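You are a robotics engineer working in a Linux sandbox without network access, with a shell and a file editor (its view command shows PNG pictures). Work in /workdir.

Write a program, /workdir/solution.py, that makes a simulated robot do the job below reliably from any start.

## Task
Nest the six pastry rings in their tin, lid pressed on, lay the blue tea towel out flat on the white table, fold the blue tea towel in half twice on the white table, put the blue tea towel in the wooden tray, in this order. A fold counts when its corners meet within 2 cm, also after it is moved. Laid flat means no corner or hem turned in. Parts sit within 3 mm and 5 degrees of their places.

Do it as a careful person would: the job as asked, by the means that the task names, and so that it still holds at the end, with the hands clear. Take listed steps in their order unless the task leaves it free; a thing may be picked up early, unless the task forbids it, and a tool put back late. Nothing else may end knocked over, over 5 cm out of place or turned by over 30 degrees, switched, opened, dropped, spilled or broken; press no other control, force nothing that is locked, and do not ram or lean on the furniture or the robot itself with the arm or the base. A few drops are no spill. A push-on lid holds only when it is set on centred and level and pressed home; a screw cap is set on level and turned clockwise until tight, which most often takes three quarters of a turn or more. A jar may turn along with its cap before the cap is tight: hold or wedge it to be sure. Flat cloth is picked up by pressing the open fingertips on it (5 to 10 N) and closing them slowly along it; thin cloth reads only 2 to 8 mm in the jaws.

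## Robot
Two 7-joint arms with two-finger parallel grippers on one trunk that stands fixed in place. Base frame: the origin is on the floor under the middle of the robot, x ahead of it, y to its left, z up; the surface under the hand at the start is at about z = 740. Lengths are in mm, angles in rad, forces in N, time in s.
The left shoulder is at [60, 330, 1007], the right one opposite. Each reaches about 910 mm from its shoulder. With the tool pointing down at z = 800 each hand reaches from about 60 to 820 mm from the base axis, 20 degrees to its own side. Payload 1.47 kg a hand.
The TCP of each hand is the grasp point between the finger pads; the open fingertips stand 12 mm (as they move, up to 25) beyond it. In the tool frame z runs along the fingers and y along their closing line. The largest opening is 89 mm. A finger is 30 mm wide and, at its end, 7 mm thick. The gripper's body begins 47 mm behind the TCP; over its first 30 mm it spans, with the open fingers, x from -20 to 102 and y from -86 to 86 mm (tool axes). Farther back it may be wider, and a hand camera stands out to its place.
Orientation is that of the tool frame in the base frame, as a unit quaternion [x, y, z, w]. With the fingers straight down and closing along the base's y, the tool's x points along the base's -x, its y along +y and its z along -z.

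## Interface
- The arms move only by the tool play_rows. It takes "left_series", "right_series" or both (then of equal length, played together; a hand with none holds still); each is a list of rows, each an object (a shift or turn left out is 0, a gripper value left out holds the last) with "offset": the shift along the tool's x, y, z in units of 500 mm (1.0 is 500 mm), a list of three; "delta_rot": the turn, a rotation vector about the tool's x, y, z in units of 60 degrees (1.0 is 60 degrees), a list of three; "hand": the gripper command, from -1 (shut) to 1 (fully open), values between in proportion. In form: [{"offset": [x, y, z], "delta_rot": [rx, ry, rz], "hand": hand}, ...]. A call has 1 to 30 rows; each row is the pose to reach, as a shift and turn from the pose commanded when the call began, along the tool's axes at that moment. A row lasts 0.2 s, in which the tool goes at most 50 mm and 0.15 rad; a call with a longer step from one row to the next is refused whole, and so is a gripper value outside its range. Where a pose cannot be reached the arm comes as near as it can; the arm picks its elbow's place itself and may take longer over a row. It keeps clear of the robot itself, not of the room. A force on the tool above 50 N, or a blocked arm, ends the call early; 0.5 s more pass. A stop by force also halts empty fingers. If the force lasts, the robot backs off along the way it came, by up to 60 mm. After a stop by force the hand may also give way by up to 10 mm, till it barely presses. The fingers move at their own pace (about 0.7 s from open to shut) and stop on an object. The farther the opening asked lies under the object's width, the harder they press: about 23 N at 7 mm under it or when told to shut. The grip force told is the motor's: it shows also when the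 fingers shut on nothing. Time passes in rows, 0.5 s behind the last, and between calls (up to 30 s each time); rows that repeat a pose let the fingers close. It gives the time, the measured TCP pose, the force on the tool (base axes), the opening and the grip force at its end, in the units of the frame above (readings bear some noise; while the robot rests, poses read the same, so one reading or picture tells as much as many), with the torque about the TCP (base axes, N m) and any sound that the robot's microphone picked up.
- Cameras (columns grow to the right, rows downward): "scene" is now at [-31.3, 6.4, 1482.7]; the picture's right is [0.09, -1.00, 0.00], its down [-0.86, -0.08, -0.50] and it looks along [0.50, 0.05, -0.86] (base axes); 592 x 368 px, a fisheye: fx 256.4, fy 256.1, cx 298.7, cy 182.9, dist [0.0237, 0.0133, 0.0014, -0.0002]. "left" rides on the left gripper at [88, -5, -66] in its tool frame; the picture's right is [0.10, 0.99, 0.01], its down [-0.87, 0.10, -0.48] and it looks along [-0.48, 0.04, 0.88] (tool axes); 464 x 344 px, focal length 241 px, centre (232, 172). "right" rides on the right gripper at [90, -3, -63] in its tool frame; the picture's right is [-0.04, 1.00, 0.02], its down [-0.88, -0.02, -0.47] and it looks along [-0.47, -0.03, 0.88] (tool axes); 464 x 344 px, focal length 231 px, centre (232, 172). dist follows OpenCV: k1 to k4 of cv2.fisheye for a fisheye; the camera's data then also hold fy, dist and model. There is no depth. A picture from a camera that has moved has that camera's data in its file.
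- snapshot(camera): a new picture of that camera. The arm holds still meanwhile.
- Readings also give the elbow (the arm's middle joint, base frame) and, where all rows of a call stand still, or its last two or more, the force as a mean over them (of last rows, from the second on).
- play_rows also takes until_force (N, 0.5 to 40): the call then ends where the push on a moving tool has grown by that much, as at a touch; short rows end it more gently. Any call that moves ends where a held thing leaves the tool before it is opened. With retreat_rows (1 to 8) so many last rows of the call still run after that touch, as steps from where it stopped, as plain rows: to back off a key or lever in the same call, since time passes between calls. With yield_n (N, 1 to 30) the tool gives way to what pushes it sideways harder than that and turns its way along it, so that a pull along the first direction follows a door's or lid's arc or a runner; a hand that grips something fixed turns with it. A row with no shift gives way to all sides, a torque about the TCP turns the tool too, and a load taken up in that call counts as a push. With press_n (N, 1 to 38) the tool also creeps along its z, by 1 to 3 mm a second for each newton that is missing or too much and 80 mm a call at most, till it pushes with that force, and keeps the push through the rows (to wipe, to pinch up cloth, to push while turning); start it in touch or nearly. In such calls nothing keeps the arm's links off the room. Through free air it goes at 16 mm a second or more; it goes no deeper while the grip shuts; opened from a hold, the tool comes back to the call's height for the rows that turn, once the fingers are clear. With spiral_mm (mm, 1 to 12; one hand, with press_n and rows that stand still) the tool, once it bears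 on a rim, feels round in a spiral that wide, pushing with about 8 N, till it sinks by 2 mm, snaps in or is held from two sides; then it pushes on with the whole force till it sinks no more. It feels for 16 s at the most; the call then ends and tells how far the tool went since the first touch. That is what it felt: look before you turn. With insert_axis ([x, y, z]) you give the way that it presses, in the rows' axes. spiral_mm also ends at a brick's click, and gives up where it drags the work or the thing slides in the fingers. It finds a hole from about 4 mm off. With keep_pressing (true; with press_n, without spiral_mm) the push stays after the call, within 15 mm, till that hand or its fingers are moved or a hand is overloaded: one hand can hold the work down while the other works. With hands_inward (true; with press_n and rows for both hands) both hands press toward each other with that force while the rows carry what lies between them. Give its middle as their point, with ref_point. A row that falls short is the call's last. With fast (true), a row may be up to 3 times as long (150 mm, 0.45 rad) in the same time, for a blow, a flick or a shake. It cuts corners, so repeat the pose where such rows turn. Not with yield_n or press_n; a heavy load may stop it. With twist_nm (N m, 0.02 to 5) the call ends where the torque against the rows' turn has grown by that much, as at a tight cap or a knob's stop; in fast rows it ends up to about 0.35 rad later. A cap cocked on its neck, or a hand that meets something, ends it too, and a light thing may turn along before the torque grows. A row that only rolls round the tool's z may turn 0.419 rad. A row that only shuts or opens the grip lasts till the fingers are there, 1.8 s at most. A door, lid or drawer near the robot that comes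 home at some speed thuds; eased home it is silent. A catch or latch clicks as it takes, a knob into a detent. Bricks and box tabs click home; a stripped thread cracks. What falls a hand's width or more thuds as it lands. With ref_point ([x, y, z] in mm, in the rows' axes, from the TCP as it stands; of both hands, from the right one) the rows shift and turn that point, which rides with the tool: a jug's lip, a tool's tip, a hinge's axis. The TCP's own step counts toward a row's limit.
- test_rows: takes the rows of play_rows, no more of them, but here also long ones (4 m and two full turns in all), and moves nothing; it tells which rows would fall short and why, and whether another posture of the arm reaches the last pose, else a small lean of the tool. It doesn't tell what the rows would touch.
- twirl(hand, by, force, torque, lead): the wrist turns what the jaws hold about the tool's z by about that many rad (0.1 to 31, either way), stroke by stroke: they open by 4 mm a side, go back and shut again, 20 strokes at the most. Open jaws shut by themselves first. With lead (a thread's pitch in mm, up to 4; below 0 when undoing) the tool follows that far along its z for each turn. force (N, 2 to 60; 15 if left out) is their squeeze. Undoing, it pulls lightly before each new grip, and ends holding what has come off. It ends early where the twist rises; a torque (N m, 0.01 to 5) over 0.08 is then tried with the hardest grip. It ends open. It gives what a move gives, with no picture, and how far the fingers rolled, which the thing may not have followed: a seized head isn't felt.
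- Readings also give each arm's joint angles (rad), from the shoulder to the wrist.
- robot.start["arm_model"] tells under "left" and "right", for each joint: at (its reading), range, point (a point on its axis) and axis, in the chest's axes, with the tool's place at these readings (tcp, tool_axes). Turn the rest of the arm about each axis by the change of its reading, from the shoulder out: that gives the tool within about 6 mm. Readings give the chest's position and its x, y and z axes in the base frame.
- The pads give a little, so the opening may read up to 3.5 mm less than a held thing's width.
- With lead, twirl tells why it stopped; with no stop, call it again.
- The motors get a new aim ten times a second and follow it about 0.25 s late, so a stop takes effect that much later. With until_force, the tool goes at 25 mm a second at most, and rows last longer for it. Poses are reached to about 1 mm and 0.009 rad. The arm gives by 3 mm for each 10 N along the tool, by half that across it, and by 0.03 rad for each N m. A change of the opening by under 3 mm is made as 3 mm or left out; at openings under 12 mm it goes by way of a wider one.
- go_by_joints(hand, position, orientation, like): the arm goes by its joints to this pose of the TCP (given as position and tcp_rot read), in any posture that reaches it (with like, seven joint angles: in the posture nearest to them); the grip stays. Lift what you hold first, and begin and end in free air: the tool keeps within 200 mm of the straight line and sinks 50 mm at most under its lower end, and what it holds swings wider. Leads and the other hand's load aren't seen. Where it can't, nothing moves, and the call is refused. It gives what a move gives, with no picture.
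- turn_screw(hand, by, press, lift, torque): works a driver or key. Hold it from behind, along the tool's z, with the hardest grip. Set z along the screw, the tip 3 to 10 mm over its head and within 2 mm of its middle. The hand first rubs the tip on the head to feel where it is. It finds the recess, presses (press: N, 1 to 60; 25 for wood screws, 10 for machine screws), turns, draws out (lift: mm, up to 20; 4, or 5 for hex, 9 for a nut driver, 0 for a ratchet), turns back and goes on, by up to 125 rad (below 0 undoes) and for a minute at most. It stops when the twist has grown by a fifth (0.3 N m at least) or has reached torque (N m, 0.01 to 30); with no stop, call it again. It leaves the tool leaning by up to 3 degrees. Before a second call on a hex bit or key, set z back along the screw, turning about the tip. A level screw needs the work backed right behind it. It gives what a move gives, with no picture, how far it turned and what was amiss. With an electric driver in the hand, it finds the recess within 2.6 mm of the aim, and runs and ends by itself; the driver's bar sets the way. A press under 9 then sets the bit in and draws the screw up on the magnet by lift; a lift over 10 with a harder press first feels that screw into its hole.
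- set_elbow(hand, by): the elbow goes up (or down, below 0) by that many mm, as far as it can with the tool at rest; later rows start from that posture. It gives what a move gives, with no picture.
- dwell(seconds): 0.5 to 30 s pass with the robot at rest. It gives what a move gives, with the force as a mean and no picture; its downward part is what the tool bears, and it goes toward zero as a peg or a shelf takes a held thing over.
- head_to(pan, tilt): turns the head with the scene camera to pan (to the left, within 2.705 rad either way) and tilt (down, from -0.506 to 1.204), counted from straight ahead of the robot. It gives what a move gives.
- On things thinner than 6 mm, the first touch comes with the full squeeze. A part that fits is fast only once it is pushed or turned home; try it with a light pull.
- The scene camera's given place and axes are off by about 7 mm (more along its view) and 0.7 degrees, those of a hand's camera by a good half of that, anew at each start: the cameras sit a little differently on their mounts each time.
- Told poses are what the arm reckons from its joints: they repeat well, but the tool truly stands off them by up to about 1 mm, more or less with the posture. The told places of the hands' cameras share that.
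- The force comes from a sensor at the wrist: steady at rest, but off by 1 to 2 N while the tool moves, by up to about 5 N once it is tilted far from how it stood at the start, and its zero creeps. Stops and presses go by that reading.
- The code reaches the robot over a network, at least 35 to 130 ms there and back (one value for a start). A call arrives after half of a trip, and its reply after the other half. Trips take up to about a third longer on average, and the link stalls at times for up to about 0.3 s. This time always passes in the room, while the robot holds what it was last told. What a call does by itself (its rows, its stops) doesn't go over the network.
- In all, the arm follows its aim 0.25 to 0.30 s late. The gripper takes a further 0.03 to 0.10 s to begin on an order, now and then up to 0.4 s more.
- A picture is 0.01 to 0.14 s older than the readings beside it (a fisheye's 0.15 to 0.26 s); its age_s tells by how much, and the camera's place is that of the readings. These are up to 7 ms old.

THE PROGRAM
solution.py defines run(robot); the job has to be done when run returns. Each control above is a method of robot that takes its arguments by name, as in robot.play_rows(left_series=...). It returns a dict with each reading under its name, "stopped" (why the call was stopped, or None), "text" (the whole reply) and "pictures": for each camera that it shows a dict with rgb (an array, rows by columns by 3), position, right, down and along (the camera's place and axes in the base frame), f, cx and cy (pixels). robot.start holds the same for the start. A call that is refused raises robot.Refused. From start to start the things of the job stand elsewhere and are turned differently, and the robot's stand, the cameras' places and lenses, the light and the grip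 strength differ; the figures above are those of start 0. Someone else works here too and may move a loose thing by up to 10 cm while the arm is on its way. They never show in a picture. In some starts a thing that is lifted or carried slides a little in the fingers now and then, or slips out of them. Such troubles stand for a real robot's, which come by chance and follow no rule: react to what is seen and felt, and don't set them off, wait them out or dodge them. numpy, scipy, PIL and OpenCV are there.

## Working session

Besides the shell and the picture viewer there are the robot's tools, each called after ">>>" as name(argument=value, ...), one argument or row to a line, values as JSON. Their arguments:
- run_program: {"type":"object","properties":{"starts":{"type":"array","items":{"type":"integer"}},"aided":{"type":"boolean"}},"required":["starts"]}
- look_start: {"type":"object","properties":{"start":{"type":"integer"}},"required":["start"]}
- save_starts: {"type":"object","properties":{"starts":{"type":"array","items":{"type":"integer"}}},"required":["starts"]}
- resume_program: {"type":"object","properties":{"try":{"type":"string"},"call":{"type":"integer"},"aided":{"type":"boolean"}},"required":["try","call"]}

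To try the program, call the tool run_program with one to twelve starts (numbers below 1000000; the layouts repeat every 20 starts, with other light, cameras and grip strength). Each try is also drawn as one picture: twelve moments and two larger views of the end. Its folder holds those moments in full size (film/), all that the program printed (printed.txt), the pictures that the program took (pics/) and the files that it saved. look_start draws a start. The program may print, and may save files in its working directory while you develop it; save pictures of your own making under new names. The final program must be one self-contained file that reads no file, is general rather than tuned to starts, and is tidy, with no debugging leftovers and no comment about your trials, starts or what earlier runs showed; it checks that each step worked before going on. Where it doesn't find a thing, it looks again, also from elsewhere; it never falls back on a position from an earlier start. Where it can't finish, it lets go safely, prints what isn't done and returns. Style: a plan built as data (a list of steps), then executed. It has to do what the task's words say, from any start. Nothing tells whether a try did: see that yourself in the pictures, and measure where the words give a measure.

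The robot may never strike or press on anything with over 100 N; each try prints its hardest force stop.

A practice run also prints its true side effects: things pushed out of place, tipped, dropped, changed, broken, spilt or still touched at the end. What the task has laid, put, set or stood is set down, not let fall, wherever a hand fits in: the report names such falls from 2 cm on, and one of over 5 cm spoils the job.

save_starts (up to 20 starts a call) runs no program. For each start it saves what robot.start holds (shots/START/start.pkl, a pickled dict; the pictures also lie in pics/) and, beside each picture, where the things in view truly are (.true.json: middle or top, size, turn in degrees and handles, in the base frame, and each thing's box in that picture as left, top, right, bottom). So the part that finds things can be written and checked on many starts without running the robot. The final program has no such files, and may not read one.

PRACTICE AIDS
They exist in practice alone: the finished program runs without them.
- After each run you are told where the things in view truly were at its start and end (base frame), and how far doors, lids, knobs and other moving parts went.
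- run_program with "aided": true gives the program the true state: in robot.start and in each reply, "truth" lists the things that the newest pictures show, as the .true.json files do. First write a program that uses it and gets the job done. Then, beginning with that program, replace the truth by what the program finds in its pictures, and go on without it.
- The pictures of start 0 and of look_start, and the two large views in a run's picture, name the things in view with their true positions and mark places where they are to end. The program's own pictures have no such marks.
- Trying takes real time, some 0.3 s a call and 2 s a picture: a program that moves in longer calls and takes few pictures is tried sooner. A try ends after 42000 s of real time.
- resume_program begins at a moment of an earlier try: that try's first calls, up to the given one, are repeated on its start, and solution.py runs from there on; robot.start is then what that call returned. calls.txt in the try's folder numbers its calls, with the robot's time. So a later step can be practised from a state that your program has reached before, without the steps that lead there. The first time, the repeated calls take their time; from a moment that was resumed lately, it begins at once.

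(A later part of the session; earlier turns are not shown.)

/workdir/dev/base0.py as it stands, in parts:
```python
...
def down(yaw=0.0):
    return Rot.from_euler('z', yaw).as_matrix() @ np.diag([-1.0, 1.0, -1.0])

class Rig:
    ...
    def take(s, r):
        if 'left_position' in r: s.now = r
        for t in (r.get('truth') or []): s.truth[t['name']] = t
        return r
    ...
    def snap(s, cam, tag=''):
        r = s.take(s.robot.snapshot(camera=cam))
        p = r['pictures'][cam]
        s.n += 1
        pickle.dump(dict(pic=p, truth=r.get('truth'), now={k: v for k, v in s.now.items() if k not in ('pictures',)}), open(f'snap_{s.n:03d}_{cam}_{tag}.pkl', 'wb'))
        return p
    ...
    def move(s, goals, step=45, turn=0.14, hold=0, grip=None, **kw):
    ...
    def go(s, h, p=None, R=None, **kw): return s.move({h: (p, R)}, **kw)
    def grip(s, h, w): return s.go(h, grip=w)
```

View /workdir/view/a.png

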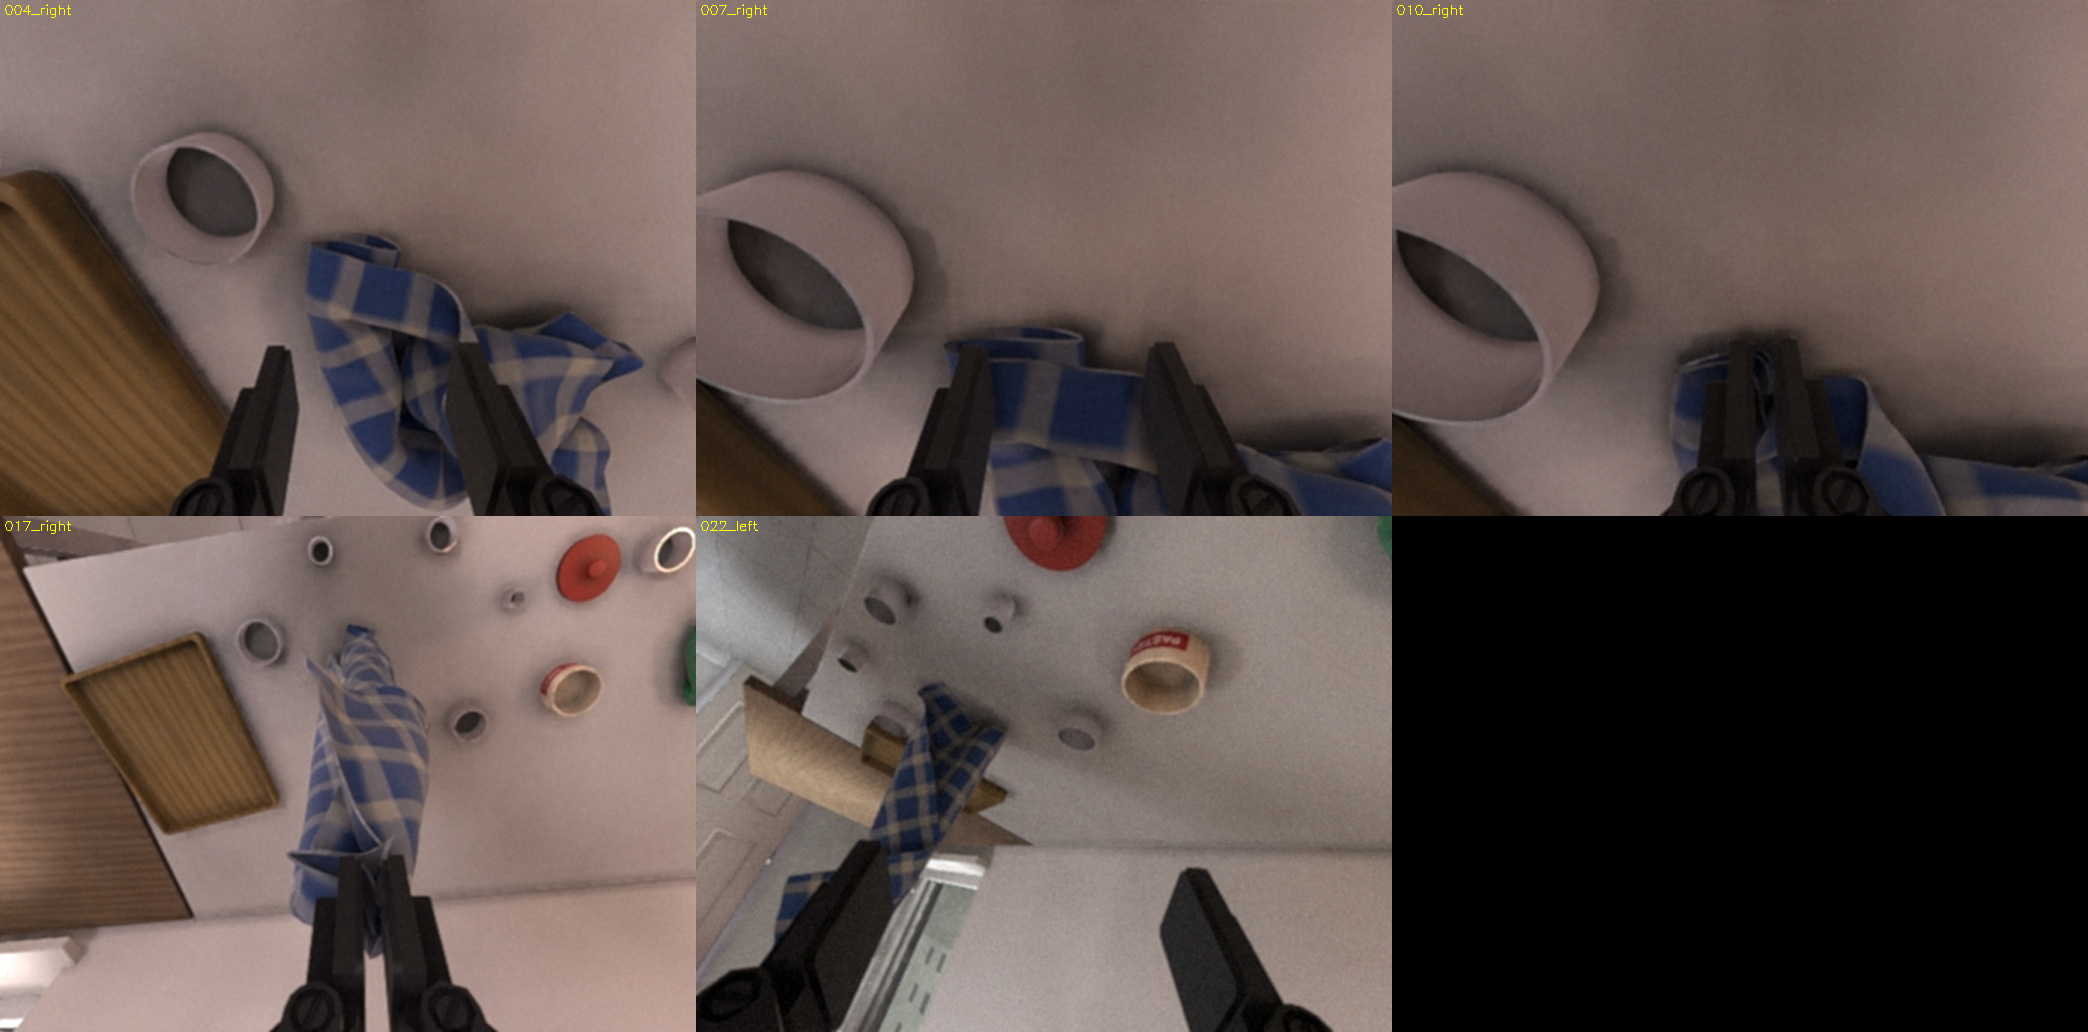

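```bash
cd /workdir; cat dev/base0.py - > solution.py <<'E'
NAMES=['largest','large','medium','small','very small','smallest']
DIA=[59,51.4,43.8,36.2,28.6,21]
def tip(w): return 12+np.sqrt(55**2-(w/2-9.035)**2)-42.04
def clear_yaw(g,name,c,d,cands):
    best=None
    for yaw in cands:
        R=down(yaw); m=30
        pts=[c+R[:2,0]*a+R[:2,1]*b for a in (-15,0,15) for b in (-d/2-20,-d/2-8,d/2+8,d/2+20)]
        for n,t in g.truth.items():
            if n!=name and ('ring' in n or 'lid' in n):
                m=min(m,min(np.linalg.norm(p-t['centre'][:2]) for p in pts)-t['size'][0]/2)
        sc=m-abs(yaw-cands[0])
        if best is None or sc>best[0]: best=(sc,yaw)
    return best[1]
def run(robot):
    g = Rig(robot)
    g.take(robot.head_to(pan=0, tilt=0.95))
    Z=g.truth['ring tin']['foot_top_z'][0]
    tilt=Rot.from_euler('y',0.3).as_matrix()@down(0)
    for (xl,yl),(xr,yr) in [((480,110),(480,-330)),((330,110),(330,-330)),((330,330),(330,-110)),((480,330),(480,-110))]:
        g.move({'left':([xl,yl,1000],tilt),'right':([xr,yr,1000],tilt)},hold=1)
        g.snap('left','survey'); g.snap('right','survey')
    g.move({'left':([330,330,1000],down(0)),'right':([300,-400,1050],down(0))},hold=1)
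    g.snap('scene')
    tin=np.array(g.truth['ring tin']['centre'][:2]); lid=np.array(g.truth['tin lid']['centre'][:2])
    for yaw,z in ((0,110),(1.57,160),(3.14,110),(1.57,90)):
        R=down(yaw)
        g.go('left',[*(tin-R[:2,0]*25),Z+z],R,hold=2,grip=89); g.snap('left','cal')
    for nm,d in zip(NAMES,DIA):
        name=nm+' pastry ring'
        c=np.array(g.truth[name]['centre'][:2])
        if np.linalg.norm(c-[60,330])>690: print('far',name); continue
        yaw=clear_yaw(g,name,c,d,np.arange(0,3.1,0.2)); R=down(yaw)
        g.go('left',[*(c-R[:2,0]*20),Z+110],R,hold=2,grip=d+16); g.snap('left','hover')
        c=np.array(g.truth[name]['centre'][:2])
        g.go('left',[*c,Z+70],R,hold=1); g.snap('left','low')
        g.go('left',[*c,Z+30-7+tip(d)],R,step=10,hold=1)
        g.grip('left',d-8); g.snap('left','gripped')
        g.go('left',[*c,Z+48+23+tip(d)],R,step=25); g.snap('left','lifted')
        tin=np.array(g.truth['ring tin']['centre'][:2])
        g.go('left',[*(tin-R[:2,0]*40),Z+48+23+tip(d)],R,step=30,hold=1); g.snap('left','neartin')
        tin=np.array(g.truth['ring tin']['centre'][:2])
        g.go('left',[*tin,Z+42+23+tip(d)],R,step=30,hold=2);g.go('left',[*tin,Z+42+23+tip(d)],R,hold=1); g.snap('left','overtin'); print(g.truth[name])
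        g.go('left',[*tin,Z+(39.5 if d>40 else 34)+tip(d)],R,step=4,until_force=4)
        g.grip('left',d+5)
        g.go('left',[*tin,Z+80],R)
        g.go('left',[*(tin-R[:2,0]*35),Z+110],R,grip=80,hold=1); g.snap('left','placed'); print(g.truth[name],g.truth['ring tin'])
    R=down(0)
    g.go('left',[*(lid-R[:2,0]*20),Z+110],R,hold=2,grip=60); g.snap('left','lidhover')
    lid=np.array(g.truth['tin lid']['centre'][:2])
    g.go('left',[*(lid-R[:2,0]*20),Z+60],R,hold=2,grip=60); g.snap('left','lidlow')
    g.go('left',[*lid,Z+60],R,hold=1,grip=40)
    g.go('left',[*lid,Z+28-10+25],R,step=4,until_force=5); g.snap('left','lidat')
    g.grip('left',0); g.snap('left','lidgrip')
    g.go('left',[*lid,Z+43+48],R,step=25); g.snap('left','lidlift')
    g.go('left',[*(tin-R[:2,0]*50),Z+43+48],R,step=25); g.snap('left','lidnear')
    g.go('left',[*tin,Z+43+44],R,step=25,hold=2);g.go('left',[*tin,Z+43+44],R,step=25,hold=1)
    r=g.go('left',[*tin,Z+43+20],R,step=3,until_force=4); print(r['text']); g.snap('left','lidon');print(g.truth['tin lid'])
    for f in (10,20,38):
        r=g.take(robot.play_rows(left_series=[{}]*6,press_n=f)); print(r['text']); g.snap('left','lidpress');print(g.truth['tin lid'])
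    g.grip('left',50)
    g.go('left',[*(tin-R[:2,0]*20),Z+140],R,grip=80); g.snap('left','closed');print(g.truth['tin lid'])
    g.go('left',[330,330,1000],down(0))
    print('real',time.time()-g.t0)
E
```

```text
(no output)
```

>>> run_program(
  starts=[0,11,17],
  aided=true,
)

```text
start 0: the program ran to its end; ended at 174 s after 164 calls; force stops 0; side effects: none; picture: runs/003_start0/film.png
truly, at the start (base frame, mm): smallest pastry ring middle [458.0, 148.0, 755.0], turned -138.0 degrees; very small pastry ring middle [397.0, -103.0, 755.0], turned -126.0 degrees; small pastry ring middle [386.0, 46.0, 755.0], turned -3.0 degrees; medium pastry ring middle [412.0, 328.0, 755.0], turned 118.0 degrees; large pastry ring middle [631.0, 111.0, 755.0], turned 9.0 degrees; largest pastry ring middle [502.0, -196.0, 755.0], turned -89.0 degrees; tin lid middle [428.0, 243.0, 754.0], turned -159.0 degrees; blue tea towel middle [645.0, -49.0, 764.0], its own corners [[736.0, 48.0, 741.0], [753.0, -44.0, 741.0], [528.0, -127.0, 741.0], [679.0, -43.0, 780.0]], 19% lying open; white table top [662.0, 359.0, 740.0], turned -84.0 degrees; linen tray top [658.0, -350.0, 746.0], turned -75.0 degrees; ring tin middle [581.0, 253.0, 759.0], turned -68.0 degrees; wooden tray middle [658.0, -350.0, 755.0], turned -75.0 degrees; green t-shirt middle [535.0, 528.0, 768.0], its own corners (two of the hem, then the upper outer ends) [[592.0, 475.0, 742.0], [501.0, 503.0, 741.0], [592.0, 593.0, 741.0], [580.0, 549.0, 777.0]], the middle of its top edge [569.0, 556.0, 769.0], 22% lying open
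truly, at the end (base frame, mm): largest pastry ring middle [502.0, -196.0, 755.0], turned -89.0 degrees; tin lid middle [583.0, 251.0, 784.0], turned -158.0 degrees; blue tea towel middle [645.0, -49.0, 764.0], its own corners [[736.0, 48.0, 741.0], [753.0, -44.0, 741.0], [528.0, -127.0, 741.0], [679.0, -43.0, 780.0]], 19% lying open; white table top [662.0, 359.0, 740.0], turned -84.0 degrees; linen tray top [658.0, -350.0, 746.0], turned -75.0 degrees; green t-shirt middle [535.0, 528.0, 768.0], its own corners (two of the hem, then the upper outer ends) [[592.0, 475.0, 742.0], [501.0, 503.0, 741.0], [592.0, 593.0, 741.0], [580.0, 549.0, 777.0]], the middle of its top edge [569.0, 556.0, 769.0], 22% lying open; ring tin middle [583.0, 251.0, 759.0], turned -68.0 degrees
-2.2, 1.38, 14.99]
left_wrist_torque: [0.07, 0.12, -0.02]
left_gripper_width: 21.6
left_grasp_force: 22.6
left_joint angles: [2.166, -1.433, -1.546, 1.897, -1.436, 1.536, -2.222]
left_elbow: [266.1, 540.9, 1047.9]
right_position: [298.9, -399.6, 1050.1]
right_tcp_rot: [0.003, 1.0, -0.003, 0.0]
right_contact_force: [0.4, 0.2, 0.0]
right_mean force: [0.35, 0.16, 0.03]
right_wrist_torque: [-0.02, 0.07, 0.01]
right_gripper_width: 88.9
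right_grasp_force: 0.1
right_joint angles: [0.958, -1.197, -0.637, 2.396, -0.611, 1.817, -2.608]
right_elbow: [-62.1, -559.0, 1152.9]
left joints allow a turn about the tool's z of: [0.698, -5.934]
chest position: [-0.5, -0.2, 1006.9]
chest axes: [[1.0, 0.0, 0.0004], [0.0, 1.0, 0.0001], [-0.0004, -0.0001, 1.0]]
head pan, tilt: [-0.002, 0.949]
{'name': 'tin lid', 'centre': [582.0, 251.0, 785.0], 'size': [76.0, 76.0, 28.0], 'yaw': -158.0, 'tilt': 0, 'foot_top_z': [771.0, 799.0]}
time: 168.9
left_position: [583.3, 251.2, 805.2]
left_tcp_rot: [0.001, 1.0, -0.004, 0.005]
left_contact_force: [-8.5, 5.2, 37.1]
left_mean force: [-8.12, 5.02, 33.23]
left_wrist_torque: [0.21, 0.46, -0.02]
left_gripper_width: 21.6
left_grasp_force: 23.0
left_joint angles: [2.169, -1.433, -1.552, 1.892, -1.436, 1.534, -2.224]
left_elbow: [266.8, 539.9, 1047.9]
right_position: [298.3, -399.6, 1050.2]
right_tcp_rot: [0.003, 1.0, -0.003, 0.0]
right_contact_force: [0.3, 0.2, 0.1]
right_mean force: [0.3, 0.16, 0.09]
right_wrist_torque: [-0.01, 0.05, 0.01]
right_gripper_width: 88.9
right_grasp_force: 0.0
right_joint angles: [0.958, -1.197, -0.637, 2.396, -0.611, 1.817, -2.609]
right_elbow: [-62.1, -559.0, 1152.9]
left joints allow a turn about the tool's z of: [0.698, -5.934]
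chest position: [-0.8, -0.3, 1007.0]
chest axes: [[1.0, 0.0, 0.0009], [0.0, 1.0, 0.0002], [-0.0009, -0.0002, 1.0]]
head pan, tilt: [-0.002, 0.949]
heard: snap
{'name': 'tin lid', 'centre': [582.0, 251.0, 784.0], 'size': [76.0, 76.0, 28.0], 'yaw': -158.0, 'tilt': 0, 'foot_top_z': [770.0, 798.0]}
play 1 {} t=171.2 real 3.1 None [('left', [584.0, 251.0, 805.4], [583.3, 251.2, 805.2], [0.3, 0.0, 0.0], 50.0)] []
play 2 {} t=172.2 real 0.6 None [('left', [599.2, 253.1, 857.0], [601.0, 252.0, 880.0], [0.9, 0.3, 0.3], 79.9)] []
{'name': 'tin lid', 'centre': [583.0, 251.0, 784.0], 'size': [76.0, 76.0, 28.0], 'yaw': -158.0, 'tilt': 0, 'foot_top_z': [770.0, 798.0]}
play 7 {} t=174.3 real 1.2 None [('left', [330.1, 330.2, 998.9], [330.0, 330.0, 1000.0], [0.4, 0.3, 0.0], 79.9)] []
real 182.05875825881958

start 11: the program ran to its end; ended at 161 s after 164 calls; force stops 0; side effects: none; picture: runs/003_start11/film.png
truly, at the start (base frame, mm): smallest pastry ring middle [465.0, 265.0, 756.0], turned -40.0 degrees; very small pastry ring middle [307.0, 222.0, 756.0], turned -88.0 degrees; small pastry ring middle [463.0, 19.0, 756.0], turned -161.0 degrees; medium pastry ring middle [334.0, -43.0, 756.0], turned 29.0 degrees; large pastry ring middle [349.0, -108.0, 756.0], turned 42.0 degrees; largest pastry ring middle [367.0, -189.0, 756.0], turned -27.0 degrees; tin lid middle [405.0, 120.0, 755.0], turned 2.0 degrees; blue tea towel middle [547.0, -86.0, 761.0], its own corners [[629.0, 32.0, 743.0], [657.0, -62.0, 742.0], [446.0, -185.0, 742.0], [561.0, -93.0, 800.0]], 20% lying open; white table top [611.0, 288.0, 741.0], turned -85.0 degrees; linen tray top [567.0, -378.0, 747.0], turned -78.0 degrees; ring tin middle [513.0, 174.0, 760.0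], turned -108.0 degrees; wooden tray middle [567.0, -378.0, 756.0], turned -78.0 degrees; green t-shirt middle [487.0, 459.0, 769.0], its own corners (two of the hem, then the upper outer ends) [[544.0, 405.0, 743.0], [453.0, 435.0, 742.0], [546.0, 523.0, 742.0], [533.0, 479.0, 777.0]], the middle of its top edge [522.0, 487.0, 770.0], 22% lying open
truly, at the end (base frame, mm): very small pastry ring middle [426.0, 198.0, 756.0], turned -83.0 degrees; large pastry ring middle [316.0, -165.0, 756.0], turned -100.0 degrees; tin lid middle [517.0, 173.0, 785.0], turned 2.0 degrees; blue tea towel middle [547.0, -86.0, 761.0], its own corners [[629.0, 32.0, 743.0], [657.0, -62.0, 742.0], [446.0, -185.0, 742.0], [561.0, -93.0, 800.0]], 20% lying open; white table top [611.0, 288.0, 741.0], turned -85.0 degrees; linen tray top [567.0, -378.0, 747.0], turned -78.0 degrees; green t-shirt middle [487.0, 459.0, 769.0], its own corners (two of the hem, then the upper outer ends) [[544.0, 405.0, 743.0], [453.0, 435.0, 742.0], [546.0, 523.0, 742.0], [533.0, 479.0, 777.0]], the middle of its top edge [522.0, 487.0, 770.0], 22% lying open; ring tin middle [517.0, 173.0, 760.0], turned -108.0 degrees; wooden tray middle [567.0, -378.0, 756.0], turned -78.0 degrees

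left_mean force: [-4.99, 1.4, 17.87]
left_wrist_torque: [0.13, 0.15, 0.0]
left_gripper_width: 21.6
left_grasp_force: 28.4
left_joint angles: [0.925, 0.319, -0.604, 2.187, 0.281, 0.702, -3.016]
left_elbow: [164.1, 242.0, 1272.0]
right_position: [300.2, -400.8, 1049.1]
right_tcp_rot: [0.0, 1.0, 0.004, 0.003]
right_contact_force: [-0.1, -0.1, 0.2]
right_mean force: [0.16, -0.09, 0.02]
right_wrist_torque: [0.03, 0.0, 0.0]
right_gripper_width: 88.9
right_grasp_force: 0.0
right_joint angles: [1.114, -1.316, -0.663, 2.379, -0.684, 1.915, -2.498]
right_elbow: [-32.0, -588.9, 1120.9]
left joints allow a turn about the tool's z of: [0.175, -6.283]
chest position: [-0.3, -0.1, 1007.0]
chest axes: [[1.0, 0.0, 0.0005], [0.0, 1.0, 0.0001], [-0.0005, -0.0001, 1.0]]
head pan, tilt: [0.002, 0.951]
heard: snap
{'name': 'tin lid', 'centre': [515.0, 174.0, 785.0], 'size': [76.0, 76.0, 28.0], 'yaw': 2.0, 'tilt': 0, 'foot_top_z': [771.0, 799.0]}
time: 155.3
left_position: [517.3, 173.2, 805.7]
left_tcp_rot: [0.0, 1.0, -0.003, 0.004]
left_contact_force: [-10.5, 3.7, 38.4]
left_mean force: [-8.12, 3.14, 30.88]
left_wrist_torque: [0.18, 0.44, 0.0]
left_gripper_width: 21.6
left_grasp_force: 27.7
left_joint angles: [0.904, 0.344, -0.585, 2.182, 0.305, 0.684, -3.032]
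left_elbow: [169.1, 238.1, 1268.0]
right_position: [299.8, -401.0, 1049.2]
right_tcp_rot: [0.0, 1.0, 0.004, 0.003]
right_contact_force: [-0.1, 0.0, 0.1]
right_mean force: [0.02, 0.01, 0.07]
right_wrist_torque: [0.02, 0.0, 0.0]
right_gripper_width: 88.9
right_grasp_force: 0.1
right_joint angles: [1.114, -1.316, -0.663, 2.379, -0.684, 1.915, -2.498]
right_elbow: [-32.0, -588.9, 1120.9]
left joints allow a turn about the tool's z of: [0.175, -6.283]
chest position: [-0.7, -0.2, 1007.0]
chest axes: [[1.0, 0.0, 0.0009], [0.0, 1.0, 0.0001], [-0.0009, -0.0001, 1.0]]
head pan, tilt: [0.002, 0.951]
{'name': 'tin lid', 'centre': [515.0, 173.0, 785.0], 'size': [76.0, 76.0, 28.0], 'yaw': 2.0, 'tilt': 0, 'foot_top_z': [771.0, 799.0]}
play 1 {} t=157.4 real 2.7 None [('left', [518.5, 173.4, 806.0], [517.3, 173.2, 805.7], [0.2, 0.1, 0.2], 49.9)] []
play 2 {} t=158.4 real 0.6 None [('left', [528.2, 175.0, 861.7], [533.0, 174.0, 881.0], [0.1, -0.3, -0.1], 80.1)] []
{'name': 'tin lid', 'centre': [517.0, 173.0, 785.0], 'size': [76.0, 76.0, 28.0], 'yaw': 2.0, 'tilt': 0, 'foot_top_z': [771.0, 799.0]}
play 7 {} t=160.5 real 1.3 None [('left', [329.3, 328.2, 1000.5], [330.0, 330.0, 1000.0], [-0.1, 0.0, 0.1], 80.1)] []
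real 162.90391731262207

start 17: the program ran to its end; ended at 161 s after 164 calls; force stops 0; side effects: none; picture: runs/003_start17/film.png
truly, at the start (base frame, mm): smallest pastry ring middle [407.0, 177.0, 748.0], turned -86.0 degrees; very small pastry ring middle [351.0, 150.0, 748.0], turned 104.0 degrees; small pastry ring middle [354.0, 93.0, 748.0], turned -60.0 degrees; medium pastry ring middle [317.0, -96.0, 748.0], turned -15.0 degrees; large pastry ring middle [334.0, 4.0, 748.0], turned -107.0 degrees; largest pastry ring middle [327.0, -192.0, 748.0], turned -86.0 degrees; tin lid middle [403.0, 262.0, 747.0], turned 82.0 degrees; blue tea towel middle [578.0, -27.0, 755.0], its own corners [[684.0, 87.0, 757.0], [681.0, 0.0, 734.0], [485.0, -156.0, 734.0], [623.0, 24.0, 785.0]], 20% lying open; white table top [620.0, 351.0, 733.0], turned -90.0 degrees; linen tray top [520.0, -358.0, 739.0], turned -88.0 degrees; ring tin middle [511.0, 253.0, 752.0], turned -63.0 degrees; wooden tray middle [520.0, -358.0, 748.0], turned -88.0 degrees; green t-shirt middle [511.0, 532.0, 762.0], its own corners (two of the hem, then the upper outer ends) [[563.0, 473.0, 735.0], [475.0, 511.0, 735.0], [575.0, 590.0, 734.0], [558.0, 548.0, 770.0]], the middle of its top edge [548.0, 556.0, 762.0], 22% lying open
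truly, at the end (base frame, mm): largest pastry ring middle [327.0, -192.0, 748.0], turned -86.0 degrees; tin lid middle [513.0, 253.0, 777.0], turned 82.0 degrees; blue tea towel middle [578.0, -27.0, 755.0], its own corners [[684.0, 87.0, 757.0], [681.0, 0.0, 734.0], [485.0, -156.0, 734.0], [623.0, 24.0, 785.0]], 20% lying open; white table top [620.0, 351.0, 733.0], turned -90.0 degrees; linen tray top [520.0, -358.0, 739.0], turned -88.0 degrees; ring tin middle [513.0, 253.0, 752.0], turned -63.0 degrees; green t-shirt middle [511.0, 532.0, 762.0], its own corners (two of the hem, then the upper outer ends) [[563.0, 473.0, 735.0], [475.0, 511.0, 735.0], [575.0, 590.0, 734.0], [558.0, 548.0, 770.0]], the middle of its top edge [548.0, 556.0, 762.0], 22% lying open; wooden tray middle [520.0, -358.0, 748.0], turned -88.0 degrees
ce: [-4.3, 2.11, 18.03]
left_wrist_torque: [0.11, 0.1, -0.01]
left_gripper_width: 21.1
left_grasp_force: 24.1
left_joint angles: [1.991, -1.332, -1.55, 2.171, -1.363, 1.445, -2.133]
left_elbow: [224.0, 568.2, 1077.1]
right_position: [300.3, -400.5, 1049.2]
right_tcp_rot: [-0.002, 1.0, 0.0, 0.001]
right_contact_force: [-0.1, 0.0, 0.0]
right_mean force: [-0.13, 0.05, 0.11]
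right_wrist_torque: [-0.01, 0.0, 0.01]
right_gripper_width: 88.8
right_grasp_force: 0.0
right_joint angles: [0.981, -1.215, -0.648, 2.393, -0.627, 1.827, -2.602]
right_elbow: [-58.0, -564.0, 1148.0]
left joints allow a turn about the tool's z of: [0.873, -5.76]
chest position: [-0.1, -0.0, 1007.0]
chest axes: [[1.0, 0.0, 0.0004], [0.0, 1.0, 0.0001], [-0.0004, -0.0001, 1.0]]
head pan, tilt: [0.0, 0.948]
{'name': 'tin lid', 'centre': [512.0, 253.0, 778.0], 'size': [76.0, 76.0, 28.0], 'yaw': 82.0, 'tilt': 0, 'foot_top_z': [764.0, 793.0]}
time: 156.2
left_position: [513.4, 252.4, 798.1]
left_tcp_rot: [0.001, 1.0, -0.004, 0.004]
left_contact_force: [-8.1, 5.1, 37.0]
left_mean force: [-6.42, 3.91, 29.35]
left_wrist_torque: [0.13, 0.31, 0.01]
left_gripper_width: 21.6
left_grasp_force: 23.9
left_joint angles: [1.998, -1.337, -1.574, 2.168, -1.382, 1.428, -2.131]
left_elbow: [226.0, 567.9, 1075.2]
right_position: [299.9, -401.0, 1049.4]
right_tcp_rot: [-0.002, 1.0, 0.0, 0.001]
right_contact_force: [-0.2, 0.1, 0.0]
right_mean force: [-0.15, 0.07, 0.13]
right_wrist_torque: [-0.03, -0.02, 0.01]
right_gripper_width: 88.8
right_grasp_force: 0.0
right_joint angles: [0.981, -1.215, -0.648, 2.393, -0.627, 1.827, -2.602]
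right_elbow: [-58.0, -564.0, 1148.0]
left joints allow a turn about the tool's z of: [0.873, -5.934]
chest position: [-0.7, -0.0, 1006.9]
chest axes: [[1.0, 0.0, 0.0008], [0.0, 1.0, 0.0002], [-0.0008, -0.0002, 1.0]]
head pan, tilt: [0.0, 0.948]
heard: snap
{'name': 'tin lid', 'centre': [512.0, 253.0, 777.0], 'size': [76.0, 76.0, 28.0], 'yaw': 82.0, 'tilt': 0, 'foot_top_z': [763.0, 791.0]}
play 1 {} t=158.3 real 2.9 None [('left', [513.7, 252.8, 798.2], [513.4, 252.4, 798.1], [0.0, 0.3, -0.2], 49.9)] []
play 2 {} t=159.4 real 0.7 None [('left', [529.4, 253.4, 852.7], [531.0, 253.0, 873.0], [-0.1, 0.3, -0.2], 79.9)] []
{'name': 'tin lid', 'centre': [513.0, 253.0, 777.0], 'size': [76.0, 76.0, 28.0], 'yaw': 82.0, 'tilt': 0, 'foot_top_z': [763.0, 791.0]}
play 6 {} t=161.2 real 1.1 None [('left', [330.0, 330.8, 1000.6], [330.0, 330.0, 1000.0], [-0.2, 0.4, -0.2], 79.9)] []
real 165.63082790374756
```

```bash
ls /workdir/runs
```

```text
002_start0
003_start0
003_start11
003_start17
```

```bash
cd /workdir; grep -E "^play|^\{|heard|far" runs/003_start11/printed.txt | sed -e "s/'size.*'tilt'/tilt/; s/('left', //; s/real [0-9.]* //" | cut -c1-210 | sed -n 8,85p
```

```text
play 14 {} t=22.4 None [[488.3, 174.0, 850.9], [488.0, 174.0, 851.0], [0.0, -0.3, 0.5], 88.9)] []
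play 14 {} t=26.0 None [[513.4, 198.6, 830.8], [513.0, 199.0, 831.0], [0.0, -0.3, 0.2], 88.9)] []
play 11 {} t=28.8 None [[370.4, -169.7, 849.1], [370.4, -169.3, 851.0], [0.1, 0.2, -0.1], 74.9)] []
play 2 {} t=30.0 None [[367.5, -188.4, 811.0], [367.0, -189.0, 811.0], [0.4, -0.1, 0.1], 74.9)] []
play 4 {} t=31.5 None [[367.0, -189.3, 785.2], [367.0, -189.0, 785.0], [0.0, 0.3, 0.1], 74.9)] []
play 1 {} t=33.2 None [[366.9, -189.2, 785.1], [367.0, -189.3, 785.2], [-0.2, 0.6, 0.2], 58.8)] []
play 2 {} t=34.3 None [[367.2, -188.5, 832.4], [367.0, -189.0, 833.0], [-0.1, 0.3, -0.2], 58.8)] []
play 16 {} t=38.1 None [[521.7, 212.6, 831.7], [519.8, 213.4, 833.0], [0.2, 0.0, -0.2], 58.8)] []
play 4 {} t=39.6 None [[512.2, 173.4, 826.5], [513.0, 174.0, 827.0], [-0.2, 0.3, -0.2], 58.8)] []
play 2 {} t=40.6 None [[513.3, 174.7, 827.5], [513.0, 174.0, 827.0], [-0.2, 0.0, 0.1], 58.8)] []
{'name': 'largest pastry ring', 'centre': [513.0, 174.0, 798.0], tilt: 0, 'foot_top_z': [783.0, 813.0]}
play 7 {'until_force': 4} t=42.6 None [[513.7, 173.7, 800.7], [513.0, 174.0, 801.5], [0.3, 0.4, -0.2], 58.8)] []
play 1 {} t=44.0 None [[513.8, 173.8, 800.8], [513.7, 173.7, 800.7], [-0.1, 0.2, 0.0], 64.0)] []
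play 1 {} t=44.8 None [[511.9, 173.6, 821.3], [513.0, 174.0, 821.0], [-0.1, -0.2, 0.3], 64.0)] []
play 3 {} t=46.0 None [[519.3, 208.9, 851.0], [518.9, 208.5, 851.0], [-0.1, -0.1, 0.0], 80.1)] []
{'name': 'largest pastry ring', 'centre': [514.0, 172.0, 760.0], tilt: 0, 'foot_top_z': [741.0, 779.0]}
play 10 {} t=48.6 None [[347.3, -88.8, 849.8], [348.4, -88.0, 851.0], [0.1, 0.0, 0.5], 67.1)] []
play 2 {} t=49.7 None [[349.6, -107.2, 810.5], [349.0, -108.0, 811.0], [0.3, 0.2, 0.3], 67.1)] []
play 4 {} t=51.2 None [[349.3, -108.0, 786.9], [349.0, -108.0, 786.4], [0.1, 0.3, 0.3], 67.1)] []
play 1 {} t=52.2 None [[349.1, -107.9, 786.8], [349.3, -108.0, 786.9], [0.3, 0.3, 0.3], 51.2)] []
play 2 {} t=53.4 stopped in row 2 (left hand): the held thing left the tool; the commanded pose is now the measured one [[349.1, -108.7, 834.5], [349.0, -108.0, 834.4], [0.0, 0.1, 0.3], 43.2)] []
play 14 {} t=57.1 None [[512.0, 213.8, 834.6], [511.8, 214.0, 834.4], [0.2, 0.1, 0.2], 43.2)] []
play 4 {} t=58.5 None [[513.3, 174.5, 827.9], [513.0, 174.0, 828.4], [-0.2, -0.1, 0.4], 43.2)] []
play 2 {} t=59.5 None [[512.1, 173.6, 827.8], [513.0, 174.0, 828.4], [-0.2, 0.2, 0.5], 43.2)] []
{'name': 'large pastry ring', 'centre': [316.0, -165.0, 756.0], tilt: 180, 'foot_top_z': [741.0, 771.0]}
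play 7 {'until_force': 4} t=61.6 None [[513.3, 174.4, 803.1], [513.0, 174.0, 802.9], [0.0, 0.2, 0.6], 43.2)] []
play 1 {} t=62.6 None [[513.2, 174.3, 803.1], [513.3, 174.4, 803.1], [0.0, 0.3, 0.7], 55.9)] []
play 1 {} t=63.4 None [[513.2, 173.7, 821.1], [513.0, 174.0, 821.0], [0.1, -0.2, 0.6], 55.9)] []
play 3 {} t=64.5 None [[511.6, 209.7, 850.9], [512.0, 209.0, 851.0], [0.1, 0.2, 0.5], 80.1)] []
{'name': 'large pastry ring', 'centre': [316.0, -165.0, 756.0], tilt: 0, 'foot_top_z': [741.0, 779.0]}
play 14 {} t=68.0 None [[354.7, -43.7, 850.6], [354.0, -43.0, 851.0], [-0.1, 0.1, 0.4], 60.1)] []
play 2 {} t=69.0 None [[334.0, -42.9, 810.5], [334.0, -43.0, 811.0], [0.6, -0.3, 0.3], 60.1)] []
play 4 {} t=70.5 None [[334.0, -42.9, 787.4], [334.0, -43.0, 787.4], [0.2, 0.1, 0.3], 60.1)] []
play 1 {} t=72.3 None [[334.0, -42.9, 787.5], [334.0, -42.9, 787.4], [0.3, 0.0, 0.4], 43.7)] []
play 2 {} t=73.3 None [[334.1, -42.9, 834.9], [334.0, -43.0, 835.4], [0.0, 0.0, 0.1], 43.7)] []
play 12 {} t=76.6 None [[552.4, 174.5, 834.9], [553.0, 174.0, 835.4], [0.2, -0.1, -0.2], 43.2)] []
play 4 {} t=78.0 None [[512.8, 173.7, 828.9], [513.0, 174.0, 829.4], [0.0, 0.3, -0.2], 43.2)] []
play 2 {} t=79.0 None [[513.6, 174.2, 829.9], [513.0, 174.0, 829.4], [0.0, 0.0, -0.1], 43.2)] []
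{'name': 'medium pastry ring', 'centre': [514.0, 174.0, 798.0], tilt: 1, 'foot_top_z': [783.0, 814.0]}
play 7 {'until_force': 4} t=81.1 None [[513.0, 174.4, 803.6], [513.0, 174.0, 803.9], [0.1, -0.1, 0.3], 43.2)] []
play 1 {} t=82.1 None [[512.3, 174.1, 803.6], [513.0, 174.4, 803.6], [-0.1, -0.1, 0.4], 48.9)] []
play 1 {} t=82.9 None [[513.7, 173.6, 821.3], [513.0, 174.0, 821.0], [0.3, -0.2, 0.5], 48.9)] []
play 3 {} t=84.1 None [[547.9, 174.7, 851.0], [548.0, 174.0, 851.0], [-0.2, 0.0, -0.1], 79.6)] []
{'name': 'medium pastry ring', 'centre': [514.0, 174.0, 760.0], tilt: 0, 'foot_top_z': [741.0, 779.0]}
play 6 {} t=85.9 None [[482.6, 18.8, 850.8], [483.0, 19.0, 851.0], [0.0, 0.0, 0.0], 52.8)] []
play 2 {} t=87.0 None [[463.1, 19.8, 811.0], [463.0, 19.0, 811.0], [0.1, 0.0, 0.1], 52.8)] []
play 4 {} t=88.5 None [[462.5, 18.7, 787.7], [463.0, 19.0, 788.2], [-0.2, -0.2, 0.0], 52.8)] []
play 1 {} t=90.0 None [[462.5, 18.7, 787.7], [462.5, 18.7, 787.7], [-0.2, -0.2, 0.0], 35.9)] []
play 2 {} t=91.0 None [[463.2, 19.1, 837.5], [463.0, 19.0, 836.2], [0.2, -0.2, 0.2], 35.9)] []
play 7 {} t=93.1 None [[552.7, 174.4, 835.1], [553.0, 174.0, 836.2], [0.0, 0.0, 0.3], 35.9)] []
play 4 {} t=94.6 None [[512.6, 173.3, 830.9], [513.0, 174.0, 830.2], [0.1, 0.0, 0.1], 35.9)] []
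play 2 {} t=95.5 None [[512.5, 174.7, 829.7], [513.0, 174.0, 830.2], [-0.1, -0.2, -0.4], 35.9)] []
{'name': 'small pastry ring', 'centre': [513.0, 175.0, 798.0], tilt: 0, 'foot_top_z': [783.0, 813.0]}
play 8 {'until_force': 4} t=97.8 None [[513.3, 173.5, 799.8], [513.0, 174.0, 799.2], [-0.1, -0.4, 0.2], 35.9)] []
play 1 {} t=98.8 None [[513.5, 173.8, 798.8], [513.3, 173.5, 799.8], [-0.4, -0.3, 0.6], 41.1)] []
play 1 {} t=99.6 None [[512.4, 174.1, 821.7], [513.0, 174.0, 821.0], [-0.1, -0.5, -0.1], 41.1)] []
play 3 {} t=100.8 None [[548.8, 173.2, 850.8], [548.0, 174.0, 851.0], [0.1, -0.3, 0.2], 80.1)] []
{'name': 'small pastry ring', 'centre': [514.0, 173.0, 760.0], tilt: 0, 'foot_top_z': [741.0, 779.0]}
play 8 {} t=103.0 None [[327.2, 223.1, 851.2], [327.0, 222.0, 851.0], [0.0, 0.0, 0.2], 43.9)] []
play 3 {} t=104.3 None [[306.3, 222.3, 810.8], [307.0, 222.0, 811.0], [0.0, -0.3, 0.1], 43.9)] []
play 4 {} t=105.8 None [[306.9, 221.8, 788.9], [307.0, 222.0, 788.7], [0.3, -0.1, 0.0], 43.9)] []
play 1 {} t=106.8 None [[306.9, 221.8, 789.0], [306.9, 221.8, 788.9], [0.1, -0.3, 0.1], 28.3)] []
play 2 {} t=108.0 None [[307.2, 221.5, 836.9], [307.0, 222.0, 836.7], [-0.1, -0.1, -0.2], 28.3)] []
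play 10 {} t=109.9 stopped in row 7 (left hand): the held thing left the tool; the commanded pose is now the measured one [[478.4, 187.6, 836.3], [553.0, 174.0, 836.7], [-0.1, 0.2, 0.3], 20.0)] []
play 4 {} t=111.4 None [[513.2, 173.2, 830.4], [513.0, 174.0, 830.7], [0.2, -0.1, 0.2], 20.0)] []
play 2 {} t=112.4 None [[513.0, 174.1, 831.1], [513.0, 174.0, 830.7], [-0.1, -0.1, 0.2], 20.0)] []
{'name': 'very small pastry ring', 'centre': [426.0, 198.0, 756.0], tilt: 0, 'foot_top_z': [741.0, 771.0]}
play 8 {'until_force': 4} t=115.0 stopped in row 8 (left hand): the force on the tool changed by as much as was asked; the commanded pose now lies on the row's line, as far along as the tool got [[512.7, 174.4,
play 1 {} t=116.0 None [[512.7, 174.4, 800.3], [512.7, 174.4, 800.3], [0.0, -0.1, 0.1], 33.3)] []
play 1 {} t=116.8 None [[513.2, 174.4, 820.8], [513.0, 174.0, 821.0], [-0.2, -0.1, 0.4], 33.3)] []
play 3 {} t=118.6 None [[548.3, 174.0, 851.5], [548.0, 174.0, 851.0], [-0.1, -0.2, -0.1], 80.3)] []
{'name': 'very small pastry ring', 'centre': [426.0, 198.0, 756.0], tilt: 0, 'foot_top_z': [741.0, 779.0]}
play 5 {} t=120.2 None [[484.6, 268.8, 850.8], [484.6, 269.0, 851.0], [0.3, -0.2, 0.2], 37.7)] []
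play 2 {} t=121.3 None [[465.0, 264.9, 811.1], [465.0, 265.0, 811.0], [0.3, -0.2, 0.3], 37.7)] []
play 4 {} t=122.7 None [[465.1, 266.1, 788.5], [465.0, 265.0, 788.9], [-0.1, -0.1, -0.1], 37.7)] []
play 1 {} t=123.7 None [[465.1, 266.1, 788.5], [465.1, 266.1, 788.5], [-0.1, -0.1, -0.1], 20.8)] []
play 2 {} t=124.8 None [[464.9, 263.8, 837.8], [465.0, 265.0, 836.9], [0.0, -0.1, 0.1], 20.8)] []
play 5 {} t=126.5 None [[552.6, 181.6, 836.1], [552.2, 181.9, 836.9], [0.1, -0.3, 0.2], 20.8)] []
```

```bash
cd /workdir; cat > dev/pm.py <<'E'
import sys, cv2, numpy as np, pickle
# usage: pm.py out scale cols pkl-files...
out,sc,cols=sys.argv[1],float(sys.argv[2]),int(sys.argv[3])
ims=[]
for f in sys.argv[4:]:
    im=pickle.load(open(f,'rb'))['pic']['rgb'][:,:,::-1]; im=cv2.resize(im,None,fx=sc,fy=sc,interpolation=cv2.INTER_CUBIC if sc>1 else cv2.INTER_AREA)
    cv2.putText(im,f.split('/')[-1][5:-4],(4,14),0,0.45,(0,255,255),1); ims.append(im)
H=max(i.shape[0] for i in ims);W=max(i.shape[1] for i in ims)
ims=[cv2.copyMakeBorder(i,0,H-i.shape[0],0,W-i.shape[1],0) for i in ims]
while len(ims)%cols: ims.append(np.zeros_like(ims[0]))
cv2.imwrite(out,np.vstack([np.hstack(ims[j:j+cols]) for j in range(0,len(ims),cols)]))
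E
R=runs/003_start11; python3 dev/pm.py view/a.png 0.9 4 $R/snap_0{01,04,10,14,15,16,17,18,19,20,27,55,56,57,61,66}_*.pkl
```

```text
(no output)
```

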